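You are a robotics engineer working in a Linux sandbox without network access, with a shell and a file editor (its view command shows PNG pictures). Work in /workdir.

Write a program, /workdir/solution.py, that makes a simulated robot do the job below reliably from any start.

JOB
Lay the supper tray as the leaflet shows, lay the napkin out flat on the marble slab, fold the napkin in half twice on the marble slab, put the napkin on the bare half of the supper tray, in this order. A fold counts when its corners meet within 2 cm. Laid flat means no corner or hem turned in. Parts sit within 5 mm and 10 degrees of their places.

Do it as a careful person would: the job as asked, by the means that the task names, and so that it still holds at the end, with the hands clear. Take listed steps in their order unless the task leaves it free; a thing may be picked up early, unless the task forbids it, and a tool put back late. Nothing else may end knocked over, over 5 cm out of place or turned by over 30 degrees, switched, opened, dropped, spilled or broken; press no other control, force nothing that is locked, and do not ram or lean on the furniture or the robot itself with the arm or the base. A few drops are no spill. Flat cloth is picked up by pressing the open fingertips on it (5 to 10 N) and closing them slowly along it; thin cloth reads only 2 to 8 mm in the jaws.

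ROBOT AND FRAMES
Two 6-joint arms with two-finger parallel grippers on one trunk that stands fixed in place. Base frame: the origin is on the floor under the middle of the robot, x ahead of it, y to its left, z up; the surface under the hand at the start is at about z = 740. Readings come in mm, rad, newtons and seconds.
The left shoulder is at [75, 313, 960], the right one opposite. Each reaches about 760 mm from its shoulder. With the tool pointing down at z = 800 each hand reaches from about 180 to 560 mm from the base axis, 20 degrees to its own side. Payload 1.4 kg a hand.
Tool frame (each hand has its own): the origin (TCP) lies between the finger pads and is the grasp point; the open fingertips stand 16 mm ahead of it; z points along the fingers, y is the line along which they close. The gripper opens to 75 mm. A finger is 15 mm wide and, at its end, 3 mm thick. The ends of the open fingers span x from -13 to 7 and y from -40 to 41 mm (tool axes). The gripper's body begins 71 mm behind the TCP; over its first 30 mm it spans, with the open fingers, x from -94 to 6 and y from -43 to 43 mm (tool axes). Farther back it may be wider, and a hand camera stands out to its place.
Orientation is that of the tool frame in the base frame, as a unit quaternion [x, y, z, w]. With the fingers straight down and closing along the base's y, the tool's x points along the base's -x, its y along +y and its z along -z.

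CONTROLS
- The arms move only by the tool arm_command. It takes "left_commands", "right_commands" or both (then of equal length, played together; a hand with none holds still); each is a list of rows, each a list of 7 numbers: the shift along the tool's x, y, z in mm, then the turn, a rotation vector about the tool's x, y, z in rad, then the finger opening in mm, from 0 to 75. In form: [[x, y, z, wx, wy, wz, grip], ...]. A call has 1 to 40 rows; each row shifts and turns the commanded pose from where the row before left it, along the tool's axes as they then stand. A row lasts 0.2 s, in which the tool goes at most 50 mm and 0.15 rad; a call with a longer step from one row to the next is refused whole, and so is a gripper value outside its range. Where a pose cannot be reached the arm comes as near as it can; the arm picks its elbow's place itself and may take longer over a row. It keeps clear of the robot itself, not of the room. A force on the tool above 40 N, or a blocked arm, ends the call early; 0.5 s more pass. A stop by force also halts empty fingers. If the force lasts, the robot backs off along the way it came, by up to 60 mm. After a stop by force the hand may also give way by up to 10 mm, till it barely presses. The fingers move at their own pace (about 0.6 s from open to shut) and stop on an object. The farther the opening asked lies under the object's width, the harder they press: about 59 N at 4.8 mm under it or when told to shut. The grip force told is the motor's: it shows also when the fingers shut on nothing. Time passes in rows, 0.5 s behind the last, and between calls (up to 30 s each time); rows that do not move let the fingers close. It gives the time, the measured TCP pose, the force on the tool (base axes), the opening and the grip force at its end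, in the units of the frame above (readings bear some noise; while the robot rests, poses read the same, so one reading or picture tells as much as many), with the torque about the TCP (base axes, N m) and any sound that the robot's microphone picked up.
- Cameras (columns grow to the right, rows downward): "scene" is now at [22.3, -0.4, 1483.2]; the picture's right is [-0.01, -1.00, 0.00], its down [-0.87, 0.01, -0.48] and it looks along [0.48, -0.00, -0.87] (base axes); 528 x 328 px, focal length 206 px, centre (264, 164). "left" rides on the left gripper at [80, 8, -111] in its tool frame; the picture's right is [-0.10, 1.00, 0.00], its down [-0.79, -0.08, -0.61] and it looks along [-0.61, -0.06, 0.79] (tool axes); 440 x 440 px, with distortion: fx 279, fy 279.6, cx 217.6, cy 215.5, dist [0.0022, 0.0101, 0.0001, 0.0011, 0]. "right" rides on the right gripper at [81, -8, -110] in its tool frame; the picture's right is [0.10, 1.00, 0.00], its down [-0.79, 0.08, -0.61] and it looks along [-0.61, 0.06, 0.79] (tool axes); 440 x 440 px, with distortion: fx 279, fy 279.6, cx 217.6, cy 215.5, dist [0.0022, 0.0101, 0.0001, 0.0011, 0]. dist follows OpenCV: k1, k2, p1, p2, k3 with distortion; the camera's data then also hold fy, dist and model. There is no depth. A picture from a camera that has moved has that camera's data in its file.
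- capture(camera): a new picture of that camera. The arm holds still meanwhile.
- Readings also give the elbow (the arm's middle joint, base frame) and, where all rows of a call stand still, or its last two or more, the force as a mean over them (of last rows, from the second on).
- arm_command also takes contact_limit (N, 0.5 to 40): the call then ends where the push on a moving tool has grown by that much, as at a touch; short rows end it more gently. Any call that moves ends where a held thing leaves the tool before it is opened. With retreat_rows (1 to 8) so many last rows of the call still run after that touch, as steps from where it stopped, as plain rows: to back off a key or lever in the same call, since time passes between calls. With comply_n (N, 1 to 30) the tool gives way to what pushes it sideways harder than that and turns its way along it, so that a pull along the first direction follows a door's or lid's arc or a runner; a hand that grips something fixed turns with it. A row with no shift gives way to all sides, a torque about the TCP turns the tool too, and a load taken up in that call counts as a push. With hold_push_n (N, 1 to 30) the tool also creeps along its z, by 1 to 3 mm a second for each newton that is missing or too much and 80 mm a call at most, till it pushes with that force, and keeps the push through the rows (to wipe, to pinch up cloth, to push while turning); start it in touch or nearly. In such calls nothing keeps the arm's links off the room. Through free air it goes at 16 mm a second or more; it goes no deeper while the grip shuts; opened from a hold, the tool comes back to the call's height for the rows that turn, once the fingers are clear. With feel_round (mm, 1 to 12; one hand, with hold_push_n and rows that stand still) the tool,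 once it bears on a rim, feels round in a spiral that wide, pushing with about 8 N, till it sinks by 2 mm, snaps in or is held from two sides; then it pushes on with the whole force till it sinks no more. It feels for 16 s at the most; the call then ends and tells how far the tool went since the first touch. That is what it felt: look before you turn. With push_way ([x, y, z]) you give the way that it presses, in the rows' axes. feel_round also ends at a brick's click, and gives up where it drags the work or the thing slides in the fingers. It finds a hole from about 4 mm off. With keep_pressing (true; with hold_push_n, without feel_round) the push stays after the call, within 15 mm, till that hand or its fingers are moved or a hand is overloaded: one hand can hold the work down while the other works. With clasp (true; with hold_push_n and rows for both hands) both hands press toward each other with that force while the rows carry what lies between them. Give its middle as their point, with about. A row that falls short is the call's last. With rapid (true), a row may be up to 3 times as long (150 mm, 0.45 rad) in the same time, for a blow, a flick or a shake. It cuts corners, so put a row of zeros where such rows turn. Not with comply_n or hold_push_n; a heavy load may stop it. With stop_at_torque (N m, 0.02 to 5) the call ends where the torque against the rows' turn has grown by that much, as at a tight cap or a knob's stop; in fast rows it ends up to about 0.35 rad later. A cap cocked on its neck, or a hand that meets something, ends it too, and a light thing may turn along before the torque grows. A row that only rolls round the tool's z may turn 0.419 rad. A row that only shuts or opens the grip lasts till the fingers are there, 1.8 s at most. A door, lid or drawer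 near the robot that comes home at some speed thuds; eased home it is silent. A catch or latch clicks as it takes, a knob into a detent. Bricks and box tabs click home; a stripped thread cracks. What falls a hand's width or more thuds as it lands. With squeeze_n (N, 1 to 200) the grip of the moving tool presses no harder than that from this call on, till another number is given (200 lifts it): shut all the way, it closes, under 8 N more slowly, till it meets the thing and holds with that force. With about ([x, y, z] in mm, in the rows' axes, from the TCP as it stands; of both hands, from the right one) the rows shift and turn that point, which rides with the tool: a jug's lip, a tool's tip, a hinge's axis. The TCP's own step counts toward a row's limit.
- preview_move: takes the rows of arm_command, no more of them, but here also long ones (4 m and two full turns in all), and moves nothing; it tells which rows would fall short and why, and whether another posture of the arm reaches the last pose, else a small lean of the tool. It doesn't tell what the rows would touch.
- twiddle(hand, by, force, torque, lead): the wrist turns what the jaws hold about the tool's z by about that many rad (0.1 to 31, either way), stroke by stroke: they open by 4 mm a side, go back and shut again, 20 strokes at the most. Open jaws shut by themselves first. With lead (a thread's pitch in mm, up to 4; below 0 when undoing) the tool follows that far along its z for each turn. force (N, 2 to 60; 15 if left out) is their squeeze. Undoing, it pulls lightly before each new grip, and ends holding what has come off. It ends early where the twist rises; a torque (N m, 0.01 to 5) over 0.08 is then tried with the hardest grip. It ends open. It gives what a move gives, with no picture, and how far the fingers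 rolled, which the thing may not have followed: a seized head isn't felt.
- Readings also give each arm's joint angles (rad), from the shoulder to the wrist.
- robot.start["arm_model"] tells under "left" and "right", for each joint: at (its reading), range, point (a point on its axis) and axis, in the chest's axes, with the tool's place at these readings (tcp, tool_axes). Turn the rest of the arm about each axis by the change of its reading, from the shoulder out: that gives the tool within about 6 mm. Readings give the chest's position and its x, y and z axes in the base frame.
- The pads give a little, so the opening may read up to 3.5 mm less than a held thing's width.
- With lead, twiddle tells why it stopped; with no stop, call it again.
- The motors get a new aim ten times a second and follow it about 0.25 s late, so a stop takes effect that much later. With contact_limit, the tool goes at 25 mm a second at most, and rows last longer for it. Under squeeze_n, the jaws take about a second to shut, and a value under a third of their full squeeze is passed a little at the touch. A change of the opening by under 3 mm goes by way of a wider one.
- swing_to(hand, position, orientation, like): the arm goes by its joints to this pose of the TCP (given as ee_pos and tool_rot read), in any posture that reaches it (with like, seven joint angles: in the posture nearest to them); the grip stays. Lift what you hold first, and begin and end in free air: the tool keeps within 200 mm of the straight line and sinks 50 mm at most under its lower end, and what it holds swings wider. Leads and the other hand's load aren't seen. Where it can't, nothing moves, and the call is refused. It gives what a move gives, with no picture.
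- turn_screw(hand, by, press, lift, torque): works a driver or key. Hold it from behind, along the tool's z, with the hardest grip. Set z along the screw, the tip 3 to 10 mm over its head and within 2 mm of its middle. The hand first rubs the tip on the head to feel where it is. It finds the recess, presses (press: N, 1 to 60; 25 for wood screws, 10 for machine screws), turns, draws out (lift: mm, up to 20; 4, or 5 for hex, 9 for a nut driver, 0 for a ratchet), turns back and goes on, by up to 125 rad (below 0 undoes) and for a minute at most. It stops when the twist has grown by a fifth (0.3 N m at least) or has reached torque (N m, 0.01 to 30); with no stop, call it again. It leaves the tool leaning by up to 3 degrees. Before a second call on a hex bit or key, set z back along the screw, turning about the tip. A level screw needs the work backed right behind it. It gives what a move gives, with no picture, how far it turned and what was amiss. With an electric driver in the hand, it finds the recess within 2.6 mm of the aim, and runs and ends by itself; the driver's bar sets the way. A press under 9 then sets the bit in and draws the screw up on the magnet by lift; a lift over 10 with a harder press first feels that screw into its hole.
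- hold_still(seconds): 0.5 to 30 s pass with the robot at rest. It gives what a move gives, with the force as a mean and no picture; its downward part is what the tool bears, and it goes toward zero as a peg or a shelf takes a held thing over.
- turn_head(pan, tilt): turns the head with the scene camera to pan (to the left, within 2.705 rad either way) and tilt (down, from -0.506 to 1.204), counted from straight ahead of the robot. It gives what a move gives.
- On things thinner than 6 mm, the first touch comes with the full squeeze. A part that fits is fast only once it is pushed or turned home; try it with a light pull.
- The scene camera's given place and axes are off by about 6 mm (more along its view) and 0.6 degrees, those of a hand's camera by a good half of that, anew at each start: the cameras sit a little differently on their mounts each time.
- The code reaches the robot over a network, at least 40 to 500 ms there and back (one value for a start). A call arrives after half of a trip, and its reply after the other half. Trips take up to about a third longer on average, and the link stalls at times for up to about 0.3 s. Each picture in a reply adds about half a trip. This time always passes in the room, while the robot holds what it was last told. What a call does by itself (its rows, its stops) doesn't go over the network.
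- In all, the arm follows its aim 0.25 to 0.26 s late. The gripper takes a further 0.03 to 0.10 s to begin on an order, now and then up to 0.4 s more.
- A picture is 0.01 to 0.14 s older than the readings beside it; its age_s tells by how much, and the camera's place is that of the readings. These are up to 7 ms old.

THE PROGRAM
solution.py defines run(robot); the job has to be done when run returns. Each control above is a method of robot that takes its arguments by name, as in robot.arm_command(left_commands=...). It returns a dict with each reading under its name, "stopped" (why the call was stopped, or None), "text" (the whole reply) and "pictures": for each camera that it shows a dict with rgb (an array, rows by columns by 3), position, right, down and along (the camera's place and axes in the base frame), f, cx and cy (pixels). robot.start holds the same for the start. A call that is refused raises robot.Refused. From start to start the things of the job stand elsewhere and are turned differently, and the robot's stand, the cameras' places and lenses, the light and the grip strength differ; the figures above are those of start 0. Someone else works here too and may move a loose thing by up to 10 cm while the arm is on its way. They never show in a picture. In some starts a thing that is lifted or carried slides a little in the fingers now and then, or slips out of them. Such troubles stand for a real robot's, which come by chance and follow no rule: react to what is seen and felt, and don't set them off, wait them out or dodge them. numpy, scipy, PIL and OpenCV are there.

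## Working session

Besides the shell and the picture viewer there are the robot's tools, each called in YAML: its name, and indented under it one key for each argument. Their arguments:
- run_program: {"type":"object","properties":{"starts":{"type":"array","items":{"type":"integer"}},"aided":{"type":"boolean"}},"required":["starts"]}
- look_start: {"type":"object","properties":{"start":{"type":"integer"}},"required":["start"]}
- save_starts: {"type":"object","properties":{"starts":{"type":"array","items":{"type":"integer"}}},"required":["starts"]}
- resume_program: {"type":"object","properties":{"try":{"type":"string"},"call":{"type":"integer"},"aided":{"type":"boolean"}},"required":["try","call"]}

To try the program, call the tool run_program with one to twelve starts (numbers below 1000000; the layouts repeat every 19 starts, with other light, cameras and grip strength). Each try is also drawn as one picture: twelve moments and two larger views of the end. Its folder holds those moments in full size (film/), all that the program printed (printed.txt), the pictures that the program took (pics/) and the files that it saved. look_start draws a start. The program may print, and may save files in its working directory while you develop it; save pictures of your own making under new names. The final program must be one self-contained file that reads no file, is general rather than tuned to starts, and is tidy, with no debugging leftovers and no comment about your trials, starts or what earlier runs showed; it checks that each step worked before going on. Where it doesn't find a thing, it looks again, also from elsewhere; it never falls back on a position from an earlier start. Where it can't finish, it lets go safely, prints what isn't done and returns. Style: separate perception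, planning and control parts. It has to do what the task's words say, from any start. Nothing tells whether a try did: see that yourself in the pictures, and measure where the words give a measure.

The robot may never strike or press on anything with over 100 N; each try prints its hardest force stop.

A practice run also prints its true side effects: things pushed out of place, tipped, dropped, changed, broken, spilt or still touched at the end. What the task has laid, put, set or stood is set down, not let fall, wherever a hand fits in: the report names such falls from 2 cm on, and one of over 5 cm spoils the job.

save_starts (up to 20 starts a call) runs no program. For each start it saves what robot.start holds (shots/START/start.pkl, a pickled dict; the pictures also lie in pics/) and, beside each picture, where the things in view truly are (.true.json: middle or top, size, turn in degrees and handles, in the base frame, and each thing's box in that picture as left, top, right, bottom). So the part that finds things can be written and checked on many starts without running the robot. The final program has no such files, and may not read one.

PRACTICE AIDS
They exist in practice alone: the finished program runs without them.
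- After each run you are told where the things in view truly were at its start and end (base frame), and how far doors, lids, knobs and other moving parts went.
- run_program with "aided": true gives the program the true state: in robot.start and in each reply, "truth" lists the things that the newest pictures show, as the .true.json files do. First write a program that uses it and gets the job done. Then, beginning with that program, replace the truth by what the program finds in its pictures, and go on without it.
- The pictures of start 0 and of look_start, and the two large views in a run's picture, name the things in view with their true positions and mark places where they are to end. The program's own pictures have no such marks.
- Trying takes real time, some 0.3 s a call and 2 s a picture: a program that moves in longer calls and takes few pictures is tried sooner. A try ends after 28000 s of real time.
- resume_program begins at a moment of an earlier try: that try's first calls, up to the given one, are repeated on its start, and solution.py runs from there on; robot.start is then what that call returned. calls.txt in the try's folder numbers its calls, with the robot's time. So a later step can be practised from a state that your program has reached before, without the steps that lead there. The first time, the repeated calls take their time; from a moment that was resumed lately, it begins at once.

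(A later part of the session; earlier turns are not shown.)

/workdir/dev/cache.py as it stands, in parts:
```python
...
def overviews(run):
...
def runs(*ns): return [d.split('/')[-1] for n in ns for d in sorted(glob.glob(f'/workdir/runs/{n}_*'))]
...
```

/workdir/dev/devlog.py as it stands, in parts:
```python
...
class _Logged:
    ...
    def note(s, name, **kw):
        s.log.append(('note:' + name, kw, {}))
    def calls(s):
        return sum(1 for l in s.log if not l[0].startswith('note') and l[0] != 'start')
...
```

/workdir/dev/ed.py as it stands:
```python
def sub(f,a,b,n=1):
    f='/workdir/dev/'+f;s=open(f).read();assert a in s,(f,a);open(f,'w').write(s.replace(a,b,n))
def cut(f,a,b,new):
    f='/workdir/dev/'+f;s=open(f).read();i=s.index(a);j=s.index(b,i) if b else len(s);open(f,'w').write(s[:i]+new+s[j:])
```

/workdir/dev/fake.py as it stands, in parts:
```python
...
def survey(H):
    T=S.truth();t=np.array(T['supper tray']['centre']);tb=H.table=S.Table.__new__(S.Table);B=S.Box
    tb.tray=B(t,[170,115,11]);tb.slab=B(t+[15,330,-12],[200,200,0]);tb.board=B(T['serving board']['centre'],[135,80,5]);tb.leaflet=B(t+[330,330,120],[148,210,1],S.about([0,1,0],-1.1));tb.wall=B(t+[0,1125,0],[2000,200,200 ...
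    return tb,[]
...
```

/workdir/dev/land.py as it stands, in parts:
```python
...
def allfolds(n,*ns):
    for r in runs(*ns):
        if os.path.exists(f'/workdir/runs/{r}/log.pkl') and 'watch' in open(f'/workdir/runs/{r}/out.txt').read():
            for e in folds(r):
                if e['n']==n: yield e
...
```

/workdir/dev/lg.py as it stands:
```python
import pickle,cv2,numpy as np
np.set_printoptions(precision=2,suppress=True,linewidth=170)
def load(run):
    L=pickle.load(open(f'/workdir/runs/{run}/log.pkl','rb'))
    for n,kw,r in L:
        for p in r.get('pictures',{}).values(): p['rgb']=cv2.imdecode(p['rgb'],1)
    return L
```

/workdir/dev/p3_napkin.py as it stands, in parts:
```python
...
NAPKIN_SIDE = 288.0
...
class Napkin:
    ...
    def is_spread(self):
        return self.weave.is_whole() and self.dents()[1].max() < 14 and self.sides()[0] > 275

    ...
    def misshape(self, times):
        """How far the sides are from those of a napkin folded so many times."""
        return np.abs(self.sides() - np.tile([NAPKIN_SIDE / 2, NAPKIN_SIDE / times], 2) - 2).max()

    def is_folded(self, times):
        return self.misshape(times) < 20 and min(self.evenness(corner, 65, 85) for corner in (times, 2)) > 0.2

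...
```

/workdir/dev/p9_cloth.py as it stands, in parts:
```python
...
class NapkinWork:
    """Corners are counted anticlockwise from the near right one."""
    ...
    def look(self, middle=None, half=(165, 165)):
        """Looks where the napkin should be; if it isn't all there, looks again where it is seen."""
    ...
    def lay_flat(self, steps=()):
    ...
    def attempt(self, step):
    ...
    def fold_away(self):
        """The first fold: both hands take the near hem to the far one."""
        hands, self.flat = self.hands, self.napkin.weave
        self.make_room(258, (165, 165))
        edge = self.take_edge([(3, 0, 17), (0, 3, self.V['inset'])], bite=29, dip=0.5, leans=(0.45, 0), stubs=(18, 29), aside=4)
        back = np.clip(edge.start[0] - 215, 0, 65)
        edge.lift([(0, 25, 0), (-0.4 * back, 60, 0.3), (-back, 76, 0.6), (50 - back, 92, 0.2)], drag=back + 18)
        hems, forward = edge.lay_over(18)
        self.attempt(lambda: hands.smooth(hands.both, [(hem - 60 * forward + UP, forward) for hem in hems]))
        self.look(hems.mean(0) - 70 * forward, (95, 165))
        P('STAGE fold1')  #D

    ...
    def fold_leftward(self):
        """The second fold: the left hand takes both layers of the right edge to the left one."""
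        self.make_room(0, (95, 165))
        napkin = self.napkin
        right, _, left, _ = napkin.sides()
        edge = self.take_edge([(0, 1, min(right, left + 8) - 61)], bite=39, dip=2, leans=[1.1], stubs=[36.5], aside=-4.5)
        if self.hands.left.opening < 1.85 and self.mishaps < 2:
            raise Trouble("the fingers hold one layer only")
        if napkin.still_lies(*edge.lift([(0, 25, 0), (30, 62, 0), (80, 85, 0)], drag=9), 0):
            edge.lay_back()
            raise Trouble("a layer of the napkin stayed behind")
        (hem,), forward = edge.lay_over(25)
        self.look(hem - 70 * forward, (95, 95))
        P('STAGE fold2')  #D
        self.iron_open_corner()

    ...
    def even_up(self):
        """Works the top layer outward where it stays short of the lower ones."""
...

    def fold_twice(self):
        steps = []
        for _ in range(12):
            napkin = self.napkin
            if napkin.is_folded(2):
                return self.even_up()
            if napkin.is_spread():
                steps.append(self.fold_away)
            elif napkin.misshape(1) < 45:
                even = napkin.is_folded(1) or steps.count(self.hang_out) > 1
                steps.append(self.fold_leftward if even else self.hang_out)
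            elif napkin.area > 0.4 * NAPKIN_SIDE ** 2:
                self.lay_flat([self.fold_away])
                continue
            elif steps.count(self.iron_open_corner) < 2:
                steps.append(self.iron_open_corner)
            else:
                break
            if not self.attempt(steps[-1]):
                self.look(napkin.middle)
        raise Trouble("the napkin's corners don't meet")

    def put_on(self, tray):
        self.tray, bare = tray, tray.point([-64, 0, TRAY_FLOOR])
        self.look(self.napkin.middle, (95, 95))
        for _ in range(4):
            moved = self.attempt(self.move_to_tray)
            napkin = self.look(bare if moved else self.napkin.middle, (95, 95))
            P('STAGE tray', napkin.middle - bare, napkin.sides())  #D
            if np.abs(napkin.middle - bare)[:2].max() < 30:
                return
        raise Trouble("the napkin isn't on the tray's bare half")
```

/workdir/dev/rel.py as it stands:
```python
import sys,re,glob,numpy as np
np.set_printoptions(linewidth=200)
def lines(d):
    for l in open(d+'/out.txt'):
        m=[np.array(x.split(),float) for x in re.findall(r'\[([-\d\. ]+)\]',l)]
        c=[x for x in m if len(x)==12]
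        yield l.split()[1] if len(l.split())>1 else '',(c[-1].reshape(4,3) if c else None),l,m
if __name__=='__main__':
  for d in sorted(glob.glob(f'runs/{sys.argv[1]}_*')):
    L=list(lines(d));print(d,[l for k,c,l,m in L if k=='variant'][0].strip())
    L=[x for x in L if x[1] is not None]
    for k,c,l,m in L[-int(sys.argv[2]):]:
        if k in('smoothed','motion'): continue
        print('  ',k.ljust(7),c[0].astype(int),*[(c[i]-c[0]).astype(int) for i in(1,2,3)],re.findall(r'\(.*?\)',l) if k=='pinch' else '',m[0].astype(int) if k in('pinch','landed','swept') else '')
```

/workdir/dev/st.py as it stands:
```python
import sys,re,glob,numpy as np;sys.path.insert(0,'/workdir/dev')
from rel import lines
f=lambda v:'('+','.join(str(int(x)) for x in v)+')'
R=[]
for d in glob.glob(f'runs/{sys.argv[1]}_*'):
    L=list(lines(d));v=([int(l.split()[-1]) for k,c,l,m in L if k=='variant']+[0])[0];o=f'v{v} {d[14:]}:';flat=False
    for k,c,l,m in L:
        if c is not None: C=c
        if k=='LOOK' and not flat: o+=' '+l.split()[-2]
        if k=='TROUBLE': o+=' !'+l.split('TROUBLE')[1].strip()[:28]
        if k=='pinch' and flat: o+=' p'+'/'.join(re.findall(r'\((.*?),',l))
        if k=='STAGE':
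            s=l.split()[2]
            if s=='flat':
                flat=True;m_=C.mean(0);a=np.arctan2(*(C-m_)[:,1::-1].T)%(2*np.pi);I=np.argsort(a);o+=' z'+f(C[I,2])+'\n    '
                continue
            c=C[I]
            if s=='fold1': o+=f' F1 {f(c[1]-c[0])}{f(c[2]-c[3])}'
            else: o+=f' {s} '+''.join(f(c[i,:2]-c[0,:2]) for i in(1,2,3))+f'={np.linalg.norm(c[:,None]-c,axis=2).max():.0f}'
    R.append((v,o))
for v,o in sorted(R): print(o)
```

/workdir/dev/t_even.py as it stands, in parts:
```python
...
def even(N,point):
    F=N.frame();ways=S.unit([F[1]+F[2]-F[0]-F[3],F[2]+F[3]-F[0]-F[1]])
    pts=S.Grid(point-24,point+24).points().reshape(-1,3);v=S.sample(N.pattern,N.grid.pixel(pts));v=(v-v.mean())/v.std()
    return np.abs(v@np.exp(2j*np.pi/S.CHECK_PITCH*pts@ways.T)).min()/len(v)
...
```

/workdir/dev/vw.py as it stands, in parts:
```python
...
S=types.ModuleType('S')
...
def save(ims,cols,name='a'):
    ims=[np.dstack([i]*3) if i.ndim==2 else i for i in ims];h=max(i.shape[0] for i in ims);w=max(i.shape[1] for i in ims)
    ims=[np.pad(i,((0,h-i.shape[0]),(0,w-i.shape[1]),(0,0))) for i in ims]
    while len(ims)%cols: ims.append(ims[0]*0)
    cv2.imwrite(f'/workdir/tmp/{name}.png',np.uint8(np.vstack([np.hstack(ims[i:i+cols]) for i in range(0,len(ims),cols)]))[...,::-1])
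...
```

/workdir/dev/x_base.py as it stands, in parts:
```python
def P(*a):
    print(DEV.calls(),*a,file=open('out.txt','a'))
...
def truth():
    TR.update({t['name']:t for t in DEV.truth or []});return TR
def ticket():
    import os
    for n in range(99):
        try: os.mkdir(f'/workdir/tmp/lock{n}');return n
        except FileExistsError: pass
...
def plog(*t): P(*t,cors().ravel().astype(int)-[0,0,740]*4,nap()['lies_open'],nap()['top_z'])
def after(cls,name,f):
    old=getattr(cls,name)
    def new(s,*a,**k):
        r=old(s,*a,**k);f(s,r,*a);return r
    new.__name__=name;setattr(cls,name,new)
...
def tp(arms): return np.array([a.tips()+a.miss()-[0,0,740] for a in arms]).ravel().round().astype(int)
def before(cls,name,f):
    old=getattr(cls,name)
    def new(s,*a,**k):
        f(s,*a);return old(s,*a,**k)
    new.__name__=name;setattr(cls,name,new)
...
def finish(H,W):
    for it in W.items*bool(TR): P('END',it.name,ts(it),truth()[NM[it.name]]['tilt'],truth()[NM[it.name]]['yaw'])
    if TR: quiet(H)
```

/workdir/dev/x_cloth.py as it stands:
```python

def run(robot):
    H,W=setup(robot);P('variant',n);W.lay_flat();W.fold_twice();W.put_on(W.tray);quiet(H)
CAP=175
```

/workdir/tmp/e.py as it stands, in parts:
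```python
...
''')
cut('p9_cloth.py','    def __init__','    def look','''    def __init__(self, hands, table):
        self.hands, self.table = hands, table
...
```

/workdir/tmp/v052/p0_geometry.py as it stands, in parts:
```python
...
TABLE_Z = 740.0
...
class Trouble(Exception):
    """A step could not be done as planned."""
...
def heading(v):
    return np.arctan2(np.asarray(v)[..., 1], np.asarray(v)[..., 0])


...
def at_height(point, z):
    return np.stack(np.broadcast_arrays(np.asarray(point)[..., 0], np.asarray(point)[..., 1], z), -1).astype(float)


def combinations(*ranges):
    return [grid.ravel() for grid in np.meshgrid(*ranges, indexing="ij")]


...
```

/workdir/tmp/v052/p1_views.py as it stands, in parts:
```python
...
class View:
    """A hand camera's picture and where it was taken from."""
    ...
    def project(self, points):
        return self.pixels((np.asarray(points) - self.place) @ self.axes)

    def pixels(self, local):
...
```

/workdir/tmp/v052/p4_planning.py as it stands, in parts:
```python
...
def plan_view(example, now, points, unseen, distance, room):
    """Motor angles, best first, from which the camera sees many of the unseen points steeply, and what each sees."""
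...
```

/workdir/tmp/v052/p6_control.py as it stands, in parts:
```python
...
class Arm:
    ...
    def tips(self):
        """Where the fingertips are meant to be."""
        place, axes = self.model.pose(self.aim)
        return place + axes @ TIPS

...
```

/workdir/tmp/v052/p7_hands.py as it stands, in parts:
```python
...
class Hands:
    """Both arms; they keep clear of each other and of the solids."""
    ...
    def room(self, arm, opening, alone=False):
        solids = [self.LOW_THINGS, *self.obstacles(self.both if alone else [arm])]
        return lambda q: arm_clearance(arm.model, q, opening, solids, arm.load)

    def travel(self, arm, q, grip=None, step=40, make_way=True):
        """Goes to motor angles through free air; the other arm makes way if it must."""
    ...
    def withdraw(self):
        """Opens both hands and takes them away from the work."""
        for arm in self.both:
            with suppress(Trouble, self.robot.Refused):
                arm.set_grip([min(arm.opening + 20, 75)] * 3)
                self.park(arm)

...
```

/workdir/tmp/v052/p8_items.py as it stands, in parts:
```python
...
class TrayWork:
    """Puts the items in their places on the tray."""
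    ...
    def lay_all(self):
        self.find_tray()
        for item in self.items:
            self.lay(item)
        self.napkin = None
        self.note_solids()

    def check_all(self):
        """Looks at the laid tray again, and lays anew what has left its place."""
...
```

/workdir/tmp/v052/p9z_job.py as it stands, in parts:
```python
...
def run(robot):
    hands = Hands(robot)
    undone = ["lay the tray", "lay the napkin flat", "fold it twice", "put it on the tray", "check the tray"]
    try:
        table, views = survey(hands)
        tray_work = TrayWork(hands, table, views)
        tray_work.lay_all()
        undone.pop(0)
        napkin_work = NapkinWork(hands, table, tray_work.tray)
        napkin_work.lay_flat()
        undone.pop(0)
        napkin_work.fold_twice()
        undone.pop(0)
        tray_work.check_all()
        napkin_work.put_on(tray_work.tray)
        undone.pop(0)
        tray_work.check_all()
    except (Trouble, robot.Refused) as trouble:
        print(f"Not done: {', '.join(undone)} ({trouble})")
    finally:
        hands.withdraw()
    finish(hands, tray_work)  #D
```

```bash
cd /workdir/dev; mkdir -p ../tmp/v054; cp p[0-9]*.py ../tmp/v054/; PYTHONPATH=. python3 - <<'E'
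from ed import *
f='p9_cloth.py'
sub(f,"(0, 3, self.V['inset'])], bite=29, dip=0.5, leans=(0.45, 0), stubs=(18, 29), aside=4)","(0, 3, 15)], bite=29, dip=0.5, leans=(0.45, 0), stubs=(18, 29), aside=10.5)")
sub(f,"stubs=[36.5], aside=-4.5)","stubs=[38], aside=0)")
cut(f,"    def fold_twice(self):","    def put_on",'''    def fold_twice(self):
        """Tells whether the folds look even."""
        steps = []
        for _ in range(12):
            napkin = self.napkin
            if napkin.is_folded(2):
                self.even_up()
                return True
            if napkin.is_spread():
                steps.append(self.fold_away)
            elif napkin.misshape(1) < 45:
                uneven = steps[-1:] == [self.fold_away] and not napkin.is_folded(1)
                steps.append(self.hang_out if uneven else self.fold_leftward)
            elif napkin.area > 0.4 * NAPKIN_SIDE ** 2:
                self.lay_flat([self.fold_away])
                continue
            elif steps.count(self.iron_open_corner) < 2:
                steps.append(self.iron_open_corner)
            else:
                return False
            if not self.attempt(steps[-1]):
                self.look(napkin.middle)
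        raise Trouble("the napkin can't be folded")

''')
sub(f,"if np.abs(napkin.middle - bare)[:2].max() < 30:","if np.abs(napkin.middle - bare)[:2].max() < 38:")
f='p9z_job.py'
cut(f,"def run(robot):","    finish(hands",'''def run(robot):
    hands, reason = Hands(robot), "the napkin's corners don't seem to meet"
    undone = ["lay the tray", "lay the napkin flat", "fold it twice", "put it on the tray", "check the tray"]
    try:
        table, views = survey(hands)
        tray_work = TrayWork(hands, table, views)
        tray_work.lay_all()
        undone.remove("lay the tray")
        napkin_work = NapkinWork(hands, table, tray_work.tray)
        napkin_work.lay_flat()
        undone.remove("lay the napkin flat")
        if napkin_work.fold_twice():
            undone.remove("fold it twice")
        tray_work.check_all()
        napkin_work.put_on(tray_work.tray)
        undone.remove("put it on the tray")
        tray_work.check_all()
        undone.remove("check the tray")
    except (Trouble, robot.Refused) as trouble:
        reason = trouble
    finally:
        hands.withdraw()
    if undone:
        print(f"Not done: {', '.join(undone)} ({reason})")
''')
E
cat > x_full.py <<'E'

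n=ticket()
def _no_redo(s,steps=()):
    if steps: raise Trouble('no redo')
def _cap(s,*a):
    if CAP and DEV.calls()>CAP and not hasattr(s,'flat'): raise Trouble('cap')
CAP=0
before(NapkinWork,'lay_flat',_no_redo)
before(NapkinWork,'look',_cap)
before(TrayWork,'lay_all',lambda s:P('variant',n))
def _peek(H,arms,ahead):
    H.peeked=False
    if len(arms)==1:
        try:
            a=H.right;m=at_height(H.left.tips()-55*ahead,TABLE_Z+15);pts=m+np.array(combinations([-70,0,70],[-60,0,60],[0])).T
            q,sees=plan_view(View(H.robot.start['pictures']['right'],a.model,a.q,0),a.aim,pts,np.ones(9,bool),250,H.room(a,a.opening))
            H.travel(a,q[0],0,make_way=False);v=a.look();H.peeked=True;DEV.note('peek',m=m);plog('peek',np.round(v.place-m),tp(arms))
        except Exception as e: P('nopeek',repr(e))
def _peek2(H,r,arms,*a):
    if H.peeked: H.right.look();DEV.note('peek2')
before(Hands,'let_slip',_peek);after(Hands,'let_slip',_peek2)
E
cd ..; sh b.sh x_full.py x_cloth.py; timeout 200 python3 dev/fake.py 8 2>&1 | tail -8; cat out.txt 2>/dev/null | grep -i peek; cat dev/fake.py | head -40
```

```text
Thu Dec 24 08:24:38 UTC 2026
real time 27 cpu 25 MB 311
8 ['13 [(2.5, -39, 0', '28 [(2.5, 88, -14), (2.5, 120, 10', '60 [(2.5, -22, 20), (2.5, -22, -9', '88 [(2.5, -89, 0), (2.5, 89, 10', '123 [(2.5, 0, 0', '161 [(2.5, -45, 0'] 

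# kinematic stand-in for dry runs of the planning code
import sys,pickle,json,glob,numpy as np,os
sys.path.insert(0,'/workdir');import solution as S
from scipy.spatial.transform import Rotation
class Fake:
    class Refused(Exception):pass
    def __init__(s,n):
        s.start=pickle.load(open(f'/workdir/shots/{n}/start.pkl','rb'))
        s.start['truth']=sum([json.load(open(f))['things'] for f in glob.glob(f'/workdir/shots/{n}/pics/*.true.json')],[])
        s.k={h:S.Kinematics(s.start,h) for h in('left','right')};s.p={h:s.k[h].pose(s.k[h].at) for h in s.k};s.r=dict(s.start);s.t=0
    def rep(s):
        for h in s.k: s.r[h+'_joint angles']=np.insert(s.k[h].solve(*s.p[h]),2,0)
        return dict(s.r,pictures={})
    def swing_to(s,hand,position,orientation,like=None): s.p[hand]=np.array(position),Rotation.from_quat(orientation).as_matrix();return s.rep()
    def arm_command(s,**kw):
        for h in s.k:
            for r in kw.get(h+'_commands',[]):
                p,R=s.p[h];s.p[h]=p+R@r[:3],R@S.turn(r[3:6]);s.r[h+'_opening']=max(r[6],2.5*(p[2]<770 or s.r[h+'_opening']==2.5))
        return s.rep()
    def capture(s,camera): return s.start
    def hold_still(s,seconds): return s.rep()
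S.Calibration.solve=lambda s:0;S.Calibration.add=lambda s,v:0
import cv2
ST=[0]
S.Napkin.shortfall=lambda s,*a,o=S.Napkin.shortfall:(np.random.uniform(0,22),*o(s,*a)[1:])
S.Napkin.still_lies=lambda *a:False
for c,nm in[(S.NapkinWork,x) for x in('draw_out','spread','move_to_tray')]+[(S.HeldEdge,'lay_over')]: S.after(c,nm,lambda *a:ST.__setitem__(0,ST[0]+1))
S.Napkin.motion=lambda s,v,a,R,t,*x:(R,t)
def survey(H):
    T=S.truth();t=np.array(T['supper tray']['centre']);tb=H.table=S.Table.__new__(S.Table);B=S.Box
    tb.tray=B(t,[170,115,11]);tb.slab=B(t+[15,330,-12],[200,200,0]);tb.board=B(T['serving board']['centre'],[135,80,5]);tb.leaflet=B(t+[330,330,120],[148,210,1],S.about([0,1,0],-1.1));tb.wall=B(t+[0,1125,0],[2000,200,2000]);tb.unknown=B(t-[0,830,0],[600,500,160])
    return tb,[]
S.survey=survey
def look(s,*a,old=S.NapkinWork.look):
    m=s.middle[:2]-[6+110*(ST[0]>3),0] if ST[0]<6 else a[0][:2];sl=s.slab[:2];h=144;S.truth()['napkin']['lies_open']=1
    sq=lambda a,b,c,d:m+np.array([[a,c],[b,c],[b,d],[a,d]])
    poly=[sl+np.array([[-68,-119],[60,-20],[35,75],[-150,40],[-150,-20],[-125,-80]]),m+np.array([[-20,-90],[120,30],[125,170],[-70,140],[-75,0]]),sq(-h,h,-h,110),sq(-h,h,-h,h),sq(0,h,-h,h),sq(0,h,0,h),sq(-72,72,-72,72)][ST[0]]
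    def mosaic(v,pts,l):
        im=np.zeros(pts.shape[:2],'f4');cv2.fillPoly(im,[np.int32(poly-pts[0,0,:2])[:,::-1].copy()],1);u=(pts[...,:2]-m+h)/23.3;return np.float32(im*(.17+.7*(np.sin(np.pi*u)**2).prod(-1))),im>-1
    S.mosaic=mosaic;return old(s,*a)
```

```bash
cd /workdir; grep -ri peek --include=out.txt tmp | head -3; cp solution.py tmp/s055.py
```

```text
tmp/out.txt:133 peek [  7. -30. 252.] [370 240  27] [353 191   1 363  66   1 297  11   1 220 159   1] 1 800.0
```

run_program:
  starts: [686,687,691,692,705,706,710,711,724,725]
  aided: true

```text
start 686: the program ran to its end; ended at 522 s after 211 calls; force stops 0; side effects: none; picture: runs/055_start686/film.png
truly, at the start (base frame, mm): pudding cup middle [500.0, 589.0, 767.0], turned 71.0 degrees; cream bottle middle [296.0, 707.0, 790.0], turned -2.0 degrees; cinnamon shaker middle [398.0, 712.0, 769.0], turned -132.0 degrees; pudding spoon middle [220.0, 666.0, 765.0], turned -108.0 degrees; napkin middle [332.0, 313.0, 758.0], its own corners [[353.0, 391.0, 741.0], [363.0, 266.0, 741.0], [297.0, 211.0, 741.0], [220.0, 359.0, 741.0]], 32% lying open; marble slab top [365.0, 330.0, 740.0], turned -90.0 degrees; bare half of the supper tray top [286.0, 0.0, 748.0], turned -90.0 degrees; supper tray middle [350.0, 0.0, 752.0], turned -90.0 degrees; serving board middle [309.0, 633.0, 750.0], turned -108.0 degrees
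truly, at the end (base frame, mm): pudding cup middle [500.0, 589.0, 767.0], turned 71.0 degrees; cream bottle middle [296.0, 707.0, 790.0], turned -2.0 degrees; pudding spoon middle [220.0, 666.0, 765.0], turned -108.0 degrees; napkin middle [296.0, -8.0, 751.0], its own corners [[370.0, 48.0, 749.0], [375.0, 51.0, 750.0], [366.0, 67.0, 749.0], [360.0, 67.0, 752.0]], 25% lying open; marble slab top [365.0, 330.0, 740.0], turned -90.0 degrees; bare half of the supper tray top [286.0, 0.0, 748.0], turned -90.0 degrees
truly, parts that move: left lid clip turns from 0 (shut) to 70 (open) degrees: 70 at the start, 70 to 70 on the way, 70 at the end; little cooker dial turns from 0 (shut) to 180 (open) degrees: 0 at the start, 0 to 0 on the way, 0 at the end; right lid clip turns from 0 (shut) to 70 (open) degrees: 70 at the start, 70 to 70 on the way, 70 at the end
real time 741 cpu 50 MB 510

start 687: the program ran to its end; ended at 548 s after 234 calls; force stops 0; side effects: none; picture: runs/055_start687/film.png
truly, at the start (base frame, mm): pudding cup middle [571.0, 608.0, 767.0], turned 56.0 degrees; cream bottle middle [408.0, 746.0, 759.0], turned -171.0 degrees; cinnamon shaker middle [337.0, 726.0, 755.0], turned 12.0 degrees; pudding spoon middle [305.0, 595.0, 765.0], turned -79.0 degrees; napkin middle [382.0, 313.0, 758.0], its own corners [[403.0, 391.0, 741.0], [413.0, 266.0, 741.0], [347.0, 211.0, 741.0], [270.0, 359.0, 741.0]], 32% lying open; bare half of the supper tray top [336.0, 0.0, 748.0], turned -90.0 degrees; supper tray middle [400.0, 0.0, 752.0], turned -90.0 degrees; serving board middle [399.0, 609.0, 750.0], turned -79.0 degrees
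truly, at the end (base frame, mm): pudding cup middle [571.0, 608.0, 767.0], turned 56.0 degrees; cream bottle middle [408.0, 746.0, 759.0], turned -171.0 degrees; cinnamon shaker middle [337.0, 726.0, 755.0], turned 12.0 degrees; pudding spoon middle [305.0, 595.0, 765.0], turned -79.0 degrees; napkin middle [334.0, 6.0, 754.0], its own corners [[394.0, 83.0, 749.0], [397.0, 97.0, 749.0], [408.0, 77.0, 749.0], [384.0, 62.0, 755.0]], 28% lying open; marble slab top [415.0, 330.0, 740.0], turned -90.0 degrees; bare half of the supper tray top [336.0, 0.0, 748.0], turned -90.0 degrees
truly, parts that move: left lid clip turns from 0 (shut) to 70 (open) degrees: 70 at the start, 70 to 70 on the way, 70 at the end
real time 801 cpu 52 MB 536

start 691: the program ran to its end; ended at 626 s after 235 calls; force stops 0; side effects: none; picture: runs/055_start691/film.png
truly, at the start (base frame, mm): pudding cup middle [439.0, 498.0, 777.0], turned -133.0 degrees; cream bottle middle [298.0, 679.0, 780.0], turned -99.0 degrees; cinnamon shaker middle [463.0, 596.0, 779.0], turned 175.0 degrees; pudding spoon middle [234.0, 567.0, 765.0], turned -92.0 degrees; napkin middle [332.0, 263.0, 758.0], its own corners [[353.0, 341.0, 741.0], [363.0, 216.0, 741.0], [296.0, 161.0, 741.0], [219.0, 309.0, 741.0]], 32% lying open; marble slab top [365.0, 280.0, 740.0], turned -90.0 degrees; bare half of the supper tray top [286.0, -50.0, 748.0], turned -90.0 degrees; supper tray middle [350.0, -50.0, 752.0], turned -90.0 degrees; serving board middle [328.0, 559.0, 750.0], turned -92.0 degrees
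truly, at the end (base frame, mm): pudding cup middle [473.0, 504.0, 775.0], turned -122.0 degrees; cream bottle middle [298.0, 679.0, 780.0], turned -99.0 degrees; cinnamon shaker middle [463.0, 596.0, 779.0], turned 175.0 degrees; pudding spoon middle [234.0, 567.0, 765.0], turned -92.0 degrees; napkin middle [275.0, -53.0, 752.0], its own corners [[323.0, 23.0, 749.0], [331.0, 31.0, 749.0], [334.0, 22.0, 749.0], [321.0, 18.0, 767.0]], 26% lying open; marble slab top [365.0, 280.0, 740.0], turned -90.0 degrees; bare half of the supper tray top [286.0, -50.0, 748.0], turned -90.0 degrees
truly, parts that move: left lid clip turns from 0 (shut) to 70 (open) degrees: 70 at the start, 70 to 70 on the way, 70 at the end
real time 842 cpu 51 MB 482

start 692: the program ran to its end; ended at 581 s after 236 calls; force stops 0; side effects: none; picture: runs/055_start692/film.png
truly, at the start (base frame, mm): pudding cup middle [359.0, 544.0, 767.0], turned 29.0 degrees; cream bottle middle [171.0, 486.0, 780.0], turned -166.0 degrees; cinnamon shaker middle [448.0, 401.0, 779.0], turned -92.0 degrees; pudding spoon middle [257.0, 385.0, 765.0], turned -85.0 degrees; napkin middle [332.0, 113.0, 758.0], its own corners [[353.0, 191.0, 741.0], [363.0, 66.0, 741.0], [297.0, 11.0, 741.0], [220.0, 159.0, 741.0]], 32% lying open; marble slab top [365.0, 130.0, 740.0], turned -90.0 degrees; bare half of the supper tray top [286.0, -200.0, 748.0], turned -90.0 degrees; serving board middle [352.0, 391.0, 750.0], turned -85.0 degrees; supper tray middle [350.0, -200.0, 752.0], turned -90.0 degrees
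truly, at the end (base frame, mm): pudding cup middle [359.0, 544.0, 767.0], turned 29.0 degrees; cream bottle middle [171.0, 486.0, 780.0], turned -166.0 degrees; cinnamon shaker middle [448.0, 401.0, 779.0], turned -92.0 degrees; pudding spoon middle [257.0, 385.0, 765.0], turned -85.0 degrees; napkin middle [293.0, -211.0, 751.0], its own corners [[370.0, -147.0, 749.0], [362.0, -136.0, 749.0], [369.0, -148.0, 750.0], [366.0, -157.0, 760.0]], 26% lying open; marble slab top [365.0, 130.0, 740.0], turned -90.0 degrees; bare half of the supper tray top [286.0, -200.0, 748.0], turned -90.0 degrees
truly, parts that move: left lid clip turns from 0 (shut) to 70 (open) degrees: 70 at the start, 70 to 70 on the way, 70 at the end
real time 817 cpu 48 MB 549

start 705: the program ran to its end; ended at 596 s after 237 calls; force stops 0; side effects: none; picture: runs/055_start705/film.png
truly, at the start (base frame, mm): pudding cup middle [499.0, 589.0, 767.0], turned 72.0 degrees; cream bottle middle [296.0, 707.0, 790.0], turned -2.0 degrees; cinnamon shaker middle [398.0, 713.0, 769.0], turned -132.0 degrees; pudding spoon middle [219.0, 666.0, 765.0], turned -108.0 degrees; napkin middle [332.0, 313.0, 758.0], its own corners [[353.0, 391.0, 741.0], [363.0, 266.0, 741.0], [296.0, 211.0, 741.0], [219.0, 359.0, 741.0]], 32% lying open; marble slab top [365.0, 330.0, 740.0], turned -90.0 degrees; bare half of the supper tray top [286.0, 0.0, 748.0], turned -90.0 degrees; supper tray middle [350.0, 0.0, 752.0], turned -90.0 degrees; serving board middle [309.0, 633.0, 750.0], turned -108.0 degrees
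truly, at the end (base frame, mm): pudding cup middle [499.0, 589.0, 767.0], turned 72.0 degrees; cream bottle middle [296.0, 707.0, 790.0], turned -2.0 degrees; cinnamon shaker middle [398.0, 713.0, 769.0], turned -132.0 degrees; pudding spoon middle [219.0, 666.0, 765.0], turned -108.0 degrees; napkin middle [285.0, 8.0, 753.0], its own corners [[345.0, 79.0, 750.0], [332.0, 84.0, 749.0], [347.0, 88.0, 749.0], [338.0, 84.0, 764.0]], 25% lying open; marble slab top [365.0, 330.0, 740.0], turned -90.0 degrees; bare half of the supper tray top [286.0, 0.0, 748.0], turned -90.0 degrees
truly, parts that move: left lid clip turns from 0 (shut) to 70 (open) degrees: 70 at the start, 70 to 70 on the way, 70 at the end
real time 900 cpu 57 MB 514

start 706: the program ran to its end; ended at 546 s after 231 calls; force stops 0; side effects: none; picture: runs/055_start706/film.png
truly, at the start (base frame, mm): pudding cup middle [571.0, 608.0, 767.0], turned 56.0 degrees; cream bottle middle [408.0, 746.0, 759.0], turned -171.0 degrees; cinnamon shaker middle [337.0, 726.0, 755.0], turned 12.0 degrees; pudding spoon middle [305.0, 595.0, 765.0], turned -79.0 degrees; napkin middle [382.0, 313.0, 758.0], its own corners [[403.0, 391.0, 741.0], [413.0, 266.0, 741.0], [347.0, 211.0, 741.0], [270.0, 359.0, 741.0]], 32% lying open; marble slab top [415.0, 330.0, 740.0], turned -90.0 degrees; bare half of the supper tray top [336.0, 0.0, 748.0], turned -90.0 degrees; supper tray middle [400.0, 0.0, 752.0], turned -90.0 degrees; serving board middle [399.0, 609.0, 750.0], turned -79.0 degrees
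truly, at the end (base frame, mm): pudding cup middle [571.0, 608.0, 767.0], turned 56.0 degrees; cream bottle middle [408.0, 746.0, 759.0], turned -171.0 degrees; cinnamon shaker middle [337.0, 726.0, 755.0], turned 12.0 degrees; pudding spoon middle [305.0, 595.0, 765.0], turned -79.0 degrees; napkin middle [338.0, -9.0, 753.0], its own corners [[400.0, 53.0, 751.0], [410.0, 60.0, 749.0], [400.0, 45.0, 758.0], [401.0, 48.0, 765.0]], 25% lying open; marble slab top [415.0, 330.0, 740.0], turned -90.0 degrees; bare half of the supper tray top [336.0, 0.0, 748.0], turned -90.0 degrees
truly, parts that move: left lid clip turns from 0 (shut) to 70 (open) degrees: 70 at the start, 70 to 70 on the way, 70 at the end; right lid clip turns from 0 (shut) to 70 (open) degrees: 70 at the start, 70 to 70 on the way, 70 at the end; little cooker dial turns from 0 (shut) to 180 (open) degrees: 0 at the start, 0 to 0 on the way, 0 at the end
real time 801 cpu 46 MB 482

start 710: the program ran to its end; ended at 557 s after 220 calls; force stops 0; side effects: none; picture: runs/055_start710/film.png
truly, at the start (base frame, mm): pudding cup middle [439.0, 497.0, 777.0], turned -133.0 degrees; cream bottle middle [298.0, 679.0, 780.0], turned -99.0 degrees; cinnamon shaker middle [463.0, 595.0, 779.0], turned 175.0 degrees; pudding spoon middle [234.0, 567.0, 765.0], turned -93.0 degrees; napkin middle [332.0, 263.0, 758.0], its own corners [[353.0, 341.0, 741.0], [363.0, 216.0, 741.0], [297.0, 161.0, 741.0], [220.0, 309.0, 741.0]], 32% lying open; marble slab top [365.0, 280.0, 740.0], turned -90.0 degrees; bare half of the supper tray top [286.0, -50.0, 748.0], turned -90.0 degrees; supper tray middle [350.0, -50.0, 752.0], turned -90.0 degrees; serving board middle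 [329.0, 559.0, 750.0], turned -93.0 degrees
truly, at the end (base frame, mm): pudding cup middle [437.0, 506.0, 777.0], turned -136.0 degrees; cream bottle middle [298.0, 679.0, 780.0], turned -99.0 degrees; cinnamon shaker middle [463.0, 595.0, 779.0], turned 175.0 degrees; pudding spoon middle [234.0, 567.0, 765.0], turned -93.0 degrees; napkin middle [277.0, -38.0, 752.0], its own corners [[335.0, 45.0, 749.0], [328.0, 49.0, 749.0], [333.0, 44.0, 750.0], [326.0, 28.0, 769.0]], 25% lying open; marble slab top [365.0, 280.0, 740.0], turned -90.0 degrees; bare half of the supper tray top [286.0, -50.0, 748.0], turned -90.0 degrees
truly, parts that move: left lid clip turns from 0 (shut) to 70 (open) degrees: 70 at the start, 70 to 70 on the way, 70 at the end; little cooker dial turns from 0 (shut) to 180 (open) degrees: 0 at the start, 0 to 0 on the way, 0 at the end
real time 776 cpu 47 MB 530

start 711: the program ran to its end; ended at 603 s after 248 calls; force stops 0; side effects: none; picture: runs/055_start711/film.png
truly, at the start (base frame, mm): pudding cup middle [359.0, 544.0, 767.0], turned 29.0 degrees; cream bottle middle [171.0, 486.0, 780.0], turned -166.0 degrees; cinnamon shaker middle [448.0, 401.0, 779.0], turned -92.0 degrees; pudding spoon middle [257.0, 385.0, 765.0], turned -85.0 degrees; napkin middle [332.0, 113.0, 758.0], its own corners [[353.0, 191.0, 741.0], [363.0, 66.0, 741.0], [297.0, 11.0, 741.0], [220.0, 159.0, 741.0]], 32% lying open; marble slab top [365.0, 130.0, 740.0], turned -90.0 degrees; bare half of the supper tray top [286.0, -200.0, 748.0], turned -90.0 degrees; serving board middle [352.0, 391.0, 750.0], turned -85.0 degrees; supper tray middle [350.0, -200.0, 752.0], turned -90.0 degrees
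truly, at the end (base frame, mm): pudding cup middle [359.0, 544.0, 767.0], turned 29.0 degrees; cream bottle middle [171.0, 486.0, 780.0], turned -166.0 degrees; cinnamon shaker middle [448.0, 401.0, 779.0], turned -92.0 degrees; pudding spoon middle [257.0, 385.0, 765.0], turned -85.0 degrees; napkin middle [294.0, -226.0, 752.0], its own corners [[383.0, -186.0, 749.0], [374.0, -164.0, 749.0], [378.0, -168.0, 749.0], [358.0, -170.0, 763.0]], 26% lying open; marble slab top [365.0, 130.0, 740.0], turned -90.0 degrees; bare half of the supper tray top [286.0, -200.0, 748.0], turned -90.0 degrees
truly, parts that move: left lid clip turns from 0 (shut) to 70 (open) degrees: 70 at the start, 70 to 70 on the way, 70 at the end
real time 913 cpu 51 MB 481

start 724: the program ran to its end; ended at 641 s after 257 calls; force stops 0; side effects: none; picture: runs/055_start724/film.png
truly, at the start (base frame, mm): pudding cup middle [500.0, 589.0, 767.0], turned 71.0 degrees; cream bottle middle [296.0, 707.0, 790.0], turned -2.0 degrees; cinnamon shaker middle [398.0, 712.0, 769.0], turned -132.0 degrees; pudding spoon middle [220.0, 666.0, 765.0], turned -108.0 degrees; napkin middle [332.0, 313.0, 758.0], its own corners [[353.0, 391.0, 741.0], [363.0, 266.0, 741.0], [297.0, 211.0, 741.0], [220.0, 359.0, 741.0]], 32% lying open; marble slab top [365.0, 330.0, 740.0], turned -90.0 degrees; bare half of the supper tray top [286.0, 0.0, 748.0], turned -90.0 degrees; supper tray middle [350.0, 0.0, 752.0], turned -90.0 degrees; serving board middle [309.0, 633.0, 750.0], turned -108.0 degrees
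truly, at the end (base frame, mm): pudding cup middle [500.0, 589.0, 767.0], turned 71.0 degrees; cream bottle middle [296.0, 707.0, 790.0], turned -2.0 degrees; cinnamon shaker middle [398.0, 712.0, 769.0], turned -132.0 degrees; pudding spoon middle [220.0, 666.0, 765.0], turned -108.0 degrees; napkin middle [283.0, 5.0, 751.0], its own corners [[348.0, 83.0, 749.0], [338.0, 88.0, 750.0], [352.0, 70.0, 749.0], [348.0, 69.0, 752.0]], 26% lying open; marble slab top [365.0, 330.0, 740.0], turned -90.0 degrees; bare half of the supper tray top [286.0, 0.0, 748.0], turned -90.0 degrees
truly, parts that move: left lid clip turns from 0 (shut) to 70 (open) degrees: 70 at the start, 70 to 70 on the way, 70 at the end
real time 890 cpu 55 MB 485

start 725: the program ran to its end; ended at 560 s after 219 calls; force stops 0; side effects: none; picture: runs/055_start725/film.png
truly, at the start (base frame, mm): pudding cup middle [571.0, 608.0, 767.0], turned 56.0 degrees; cream bottle middle [408.0, 746.0, 759.0], turned -171.0 degrees; cinnamon shaker middle [337.0, 726.0, 755.0], turned 12.0 degrees; pudding spoon middle [305.0, 595.0, 765.0], turned -79.0 degrees; napkin middle [382.0, 313.0, 758.0], its own corners [[403.0, 391.0, 741.0], [413.0, 266.0, 741.0], [347.0, 211.0, 741.0], [270.0, 359.0, 741.0]], 32% lying open; marble slab top [415.0, 330.0, 740.0], turned -90.0 degrees; bare half of the supper tray top [336.0, 0.0, 748.0], turned -90.0 degrees; supper tray middle [400.0, 0.0, 752.0], turned -90.0 degrees; serving board middle [399.0, 609.0, 750.0], turned -79.0 degrees; coaster middle [325.0, -395.0, 743.0], turned -90.0 degrees
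truly, at the end (base frame, mm): pudding cup middle [571.0, 608.0, 767.0], turned 56.0 degrees; cream bottle middle [408.0, 746.0, 759.0], turned -171.0 degrees; cinnamon shaker middle [337.0, 726.0, 755.0], turned 12.0 degrees; napkin middle [346.0, -12.0, 752.0], its own corners [[423.0, 43.0, 749.0], [428.0, 45.0, 749.0], [423.0, 51.0, 749.0], [414.0, 52.0, 756.0]], 25% lying open; marble slab top [415.0, 330.0, 740.0], turned -90.0 degrees; bare half of the supper tray top [336.0, 0.0, 748.0], turned -90.0 degrees
truly, parts that move: left lid clip turns from 0 (shut) to 70 (open) degrees: 70 at the start, 70 to 70 on the way, 70 at the end; little cooker dial turns from 0 (shut) to 180 (open) degrees: 0 at the start, 0 to 0 on the way, 0 at the end; right lid clip turns from 0 (shut) to 70 (open) degrees: 70 at the start, 70 to 70 on the way, 70 at the end
real time 776 cpu 44 MB 531
```

```bash
cd /workdir; python3 dev/st.py 055; python3 dev/t_i.py 055; grep -h peek runs/055_*/out.txt; cat dev/vw.py
```

```text
v0 692: 0.32 0.42 !the fingers closed on nothin 0.46 0.84 0.95 z(10,16,1,19)
     p1.7/1.8 F1 (-6,15,0)(19,10,5) p2.3 fold2 (-5,13)(-8,3)(-25,-6)=30 ironed (-5,13)(-3,2)(-19,-1)=21 even (-5,13)(-1,1)(-10,-9)=26 even (-6,12)(3,1)(-1,1)=16 p2.0 tray (-8,11)(-1,-1)(-4,-10)=24
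v1 705: 0.32 !a hand was stopped ['stopped 0.35 0.46 0.87 0.96 z(3,15,1,17)
     p1.6/1.6 F1 (-11,9,-1)(6,16,9) p2.4 !a layer of the napkin stayed p2.4 fold2 (-10,8)(-4,11)(-17,-1)=28 ironed (-10,8)(4,9)(-7,6)=21 p2.2 tray (-13,5)(2,9)(-7,5)=18
v2 706: 0.32 0.44 !a hand was stopped ['stopped 0.48 0.85 0.95 z(8,15,1,11)
     p1.7/2.1 F1 (10,7,-1)(-13,25,8) p2.5 fold2 (9,8)(-43,-26)(-69,-60)=106 ironed (9,8)(1,-10)(-5,2)=21 p2.7 tray (10,7)(0,-8)(1,-5)=22
v3 711: 0.32 0.43 0.86 0.94 0.94 z(10,16,1,7)
     p1.7/2.2 F1 (-12,21,0)(25,16,6) p2.5 fold2 (-13,19)(-9,20)(-43,8)=49 ironed (-12,19)(-5,19)(-23,20)=34 even (-13,20)(-5,19)(-24,19)=34 even (-12,19)(-4,18)(-23,17)=33 even (-11,19)(-4,18)(-22,17)=31 p2.8 tray (-9,22)(-5,18)(-25,16)=33
v4 687: 0.32 0.41 0.91 0.94 z(11,15,1,19)
     p1.4/1.8 F1 (4,15,-1)(15,7,-8) p2.1 fold2 (3,14)(9,-7)(-21,-7)=32 ironed (5,13)(12,-7)(-17,-4)=29 even (4,13)(15,-8)(-16,-5)=31 even (4,12)(15,-7)(-16,-6)=31 even (4,12)(15,-7)(-15,-8)=30 p1.8 tray (3,14)(14,-6)(-10,-21)=38
v5 710: 0.32 0.43 0.8 0.94 0.95 z(4,12,1,6)
     p1.5/1.9 F1 (-4,8,0)(8,6,10) p3.8 fold2 (-5,7)(-3,3)(-21,-13)=36 ironed (-5,7)(-1,2)(-9,-5)=23 p1.8 tray (-7,4)(-2,-1)(-9,-17)=29
v6 691: 0.32 0.41 0.89 0.96 0.96 z(1,14,1,18)
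     p1.5/1.9 F1 (11,8,0)(22,20,10) p6.8 !the cloth is wedged between  p2.7 fold2 (11,7)(1,0)(-14,-9)=37 ironed (11,7)(2,-2)(-4,-1)=23 p2.3 tray (8,8)(11,-1)(-2,-5)=24
v7 686: 0.32 0.46 0.95 0.98 z(5,17,1,10)
     p1.5/1.8 F1 (3,8,0)(5,9,11) p2.8 fold2 (5,7)(-8,22)(-20,6)=31 ironed (5,7)(-7,25)(-20,24)=32 even (5,6)(-6,25)(-16,23)=28 p2.5 tray (5,3)(-4,19)(-10,19)=22
v8 724: 0.32 0.41 0.78 0.85 !the napkin can't be reached  0.85 !the napkin can't be reached  0.85 0.87 0.89 0.93 z(1,6,1,19)
     p1.9/1.9 F1 (-10,8,0)(19,4,10) p2.6 fold2 (-10,7)(5,-7)(-9,-13)=21 ironed (-10,7)(5,-8)(0,-8)=21 p2.6 tray (-10,5)(4,-13)(0,-14)=23
v9 725: 0.32 0.42 0.93 0.96 0.96 z(7,18,1,22)
     p1.6/2.0 F1 (7,2,0)(13,12,9) p2.3 fold2 (4,4)(-6,13)(-25,5)=29 ironed (5,4)(-4,13)(-15,15)=23 p2.3 tray (5,2)(0,8)(-9,9)=17
         op yaw tlt| C-tip flat | D-tip flat | C pinch    | D pinch    | C w1       | D w1       | tf |C-B end |D-C end
055 686  28   2   0|  57 -30  17|  52 -39   6|  57   1  24|  45 -15   2|  57   4  21|  44 -12   2| -36| -13  15| -12 -16 146
055 687  21   2   0|  51 -13   6|  36 -20  14|  57  -3   4|  32   3  19|  66   9 -13|  32   4  19| -46|   6 -21| -30   0 159
055 691  27   0   0|  56 -13  18|  34 -33   8|  60   1  18|  22 -18  11|  54  20  22|  25 -13  11| -39| -10  -7| -15  -9 183
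055 692  23  -7   0|  68 -31  10|  49 -41   5|  60 -22  21|  38 -23   4|  62 -16  17|  45 -12   6| -36|  -3 -10| -17  -9 164
055 705  24   2   0|  58 -23  18|  52 -39   9|  57   6  19|  33 -21  10|  58   2  19|  34 -22   6| -29|   6   3| -13 -12 184
055 706  25   5   0|  50  -7  19|  63 -32  11|  52  10  33|  41 -26   3|  48   9  31|  33 -30   0| -41| -52 -34| -26 -34 175
055 710  38   2   0|  64 -31  16|  56 -37   6|  65 -10  24|  37 -14   6|  65 -10  22|  39 -15   0| -36|   2  -4| -18 -16 167
055 711  25  -5   0|  67 -21  15|  42 -37   9|  55 -15  33|  34 -15  -1|  65 -13  28|  35 -13  -1| -35|   4   1| -34 -12 158
055 724  26  -1   0|  59 -28  18|  40 -32   8|  62  -5  22|  34 -28   7|  61   1  20|  33 -26   8| -37|  15 -14| -14  -6 209
055 725  23   1   0|  66 -20  18|  53 -32   9|  49   2  49|  31 -16  22|  49   5  49|  31 -14  22| -49| -10   9| -19  -8 163
154 peek [ -65. -133.  261.] [400 420  26] [459 449   1 463 456   1 456 434  33 445 411  33] 0.23 794.0
167 peek [ -53. -111.  218.] [402 399  27] [456 432   2 459 445   1 463 424  14 430 420  45] 0.26 788.0
191 peek [-89. -61. 225.] [408 361  27] [455 392   1 465 400   1 458 392  25 430 361  46] 0.25 786.0
172 peek [-30. -89. 232.] [409 240  27] [482 263   1 476 276   1 472 252  34 456 240  30] 0.26 789.0
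192 peek [ -68. -136.  261.] [419 426  28] [479 447   3 468 455   2 475 438  38 452 409  47] 0.25 790.0
183 peek [ -66. -133.  259.] [392 395  27] [458 428   3 467 436   1 417 406   8 426 373  51] 0.25 799.0
175 peek [-83. -74. 222.] [404 341  26] [470 369   1 464 377   1 468 350  46 444 329  38] 0.26 807.0
166 peek [-29.   8. 250.] [411 240  26] [482 256   2 469 275   1 477 252  43 443 230  37] 0.25 786.0
217 peek [ -61. -130.  256.] [415 421  28] [473 450   1 463 458   1 472 439  33 456 404  41] 0.26 788.0
171 peek [ -57. -110.  216.] [390 398  23] [453 443   2 457 447   3 434 439  56 407 403  47] 0.24 796.0
# offline: calibrated Views of a run
import sys,pickle,importlib,types;sys.path.insert(0,'/workdir/dev')
from lg import *
import glob,os
S=types.ModuleType('S')
exec(compile(''.join(open(f).read() for f in sorted(glob.glob('/workdir/dev/p[0-9]*.py'))),'S','exec'),S.__dict__)
S.P=lambda *a:print(*a,end=' ')
def views(run,base=None):
    L=load(run);B=load(base) if base else L
    M={s:S.ArmModel(B[0][2],s) for s in('left','right')};er=[kw for n,kw,r in B if n=='note:models'][-1]
    old=len(er['left']['errors'])<22
    for s in M: M[s].errors=M[s].errors if old else er[s]['errors']
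    V={};i=-1;T={}
    for n,kw,r in L:
        if n.startswith('note'): continue
        i+=1;T={**T,**{t['name']:t for t in r.get('truth') or []}}
        if n=='capture' and kw['camera']!='scene':
            s=kw['camera'];v=V[i]=S.View(r['pictures'][s],M[s],np.array(last[s+'_joint angles'])[S.JOINTS],last[s+'_opening']);v.truth=T
        elif 'left_joint angles' in r: last=r
    for s in M: M[s].white=S.find_white([V[k] for k in V if k<=37 and V[k].model.side==s])
    cf=f'/workdir/tmp/e_{run}.pkl'
    if old and os.path.exists(cf):
        for s,e in pickle.load(open(cf,'rb')).items(): M[s].errors=e
        for w in V.values(): w.locate()
    elif old:
        W=[V[k] for k in V if k<=37];cal=S.Calibration(M.values())
        for w in W: cal.add(w)
        for m in M.values(): cal.tips[m.side]=S.find_fingertips([w for w in W if w.model is m and w.opening>70])
        cal.solve();tb=S.Table(W);cal.decks=[tb.board,S.Box(tb.tray.middle-[0,0,7],[160,105,4],tb.tray.axes)];cal.solve((2,1.2,.8,.6,.6,.6))
        for w in V.values(): w.locate()
        pickle.dump({s:M[s].errors for s in M},open(cf,'wb'))
    return V
def top(im): return np.ascontiguousarray(im[::-1,::-1])
def save(ims,cols,name='a'):
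    ims=[np.dstack([i]*3) if i.ndim==2 else i for i in ims];h=max(i.shape[0] for i in ims);w=max(i.shape[1] for i in ims)
    ims=[np.pad(i,((0,h-i.shape[0]),(0,w-i.shape[1]),(0,0))) for i in ims]
    while len(ims)%cols: ims.append(ims[0]*0)
    cv2.imwrite(f'/workdir/tmp/{name}.png',np.uint8(np.vstack([np.hstack(ims[i:i+cols]) for i in range(0,len(ims),cols)]))[...,::-1])
def looks(run):
    """(call, views, middle, true corners) of each overview; cached"""
    L=load(run);V=views(run);i=-1;out=[]
    for n,kw,r in L:
        if not n.startswith('note'): i+=1
        if n=='note:napkin':
            vs=[V[k] for k in sorted(V) if k<=i][-kw['count']:];out.append((i,vs,out[-1][2] if kw['slab'] is None else kw['slab'],np.array(vs[-1].truth['napkin']['own_corners']),vs[-1].truth['napkin']['lies_open']))
    return out
```

```bash
cd /workdir; cat > dev/t_pk.py <<'E'
from cache import *
ims=[]
for r in runs(sys.argv[1]):
    V=views(r);c=[int(l.split()[0]) for l in open(f'/workdir/runs/{r}/out.txt') if ' peek ' in l][0]
    v=V[c];im=v.rgb.copy();C=np.array(v.truth['napkin']['own_corners'])
    fl=[o for o in overviews(r) if o['stage']=='flat'];I=np.argsort(S.heading(fl[0]['C']-fl[0]['C'].mean(0))%(2*np.pi))
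    for nm,p,col in zip('ABCD',v.project(C[I]) if hasattr(v,'project') else v.pixels((C[I]-v.place)@v.axes),[(0,0,255),(0,160,0),(255,255,0),(255,0,255)]):
        p=tuple(np.int32(p).tolist());cv2.circle(im,p,2,col,-1);cv2.putText(im,nm,(p[0]+2,p[1]-2),0,.35,col)
    cv2.putText(im,r[9:],(70,20),0,.5,(0,0,255));ims.append(im[:300,60:380])
save(ims,5)
E
cd dev; python3 t_pk.py 055; cp ../tmp/a.png ../tmp/b.png; python3 sv.py 055 fold1 105 175 1.1 4
```

```text
(no output)
```

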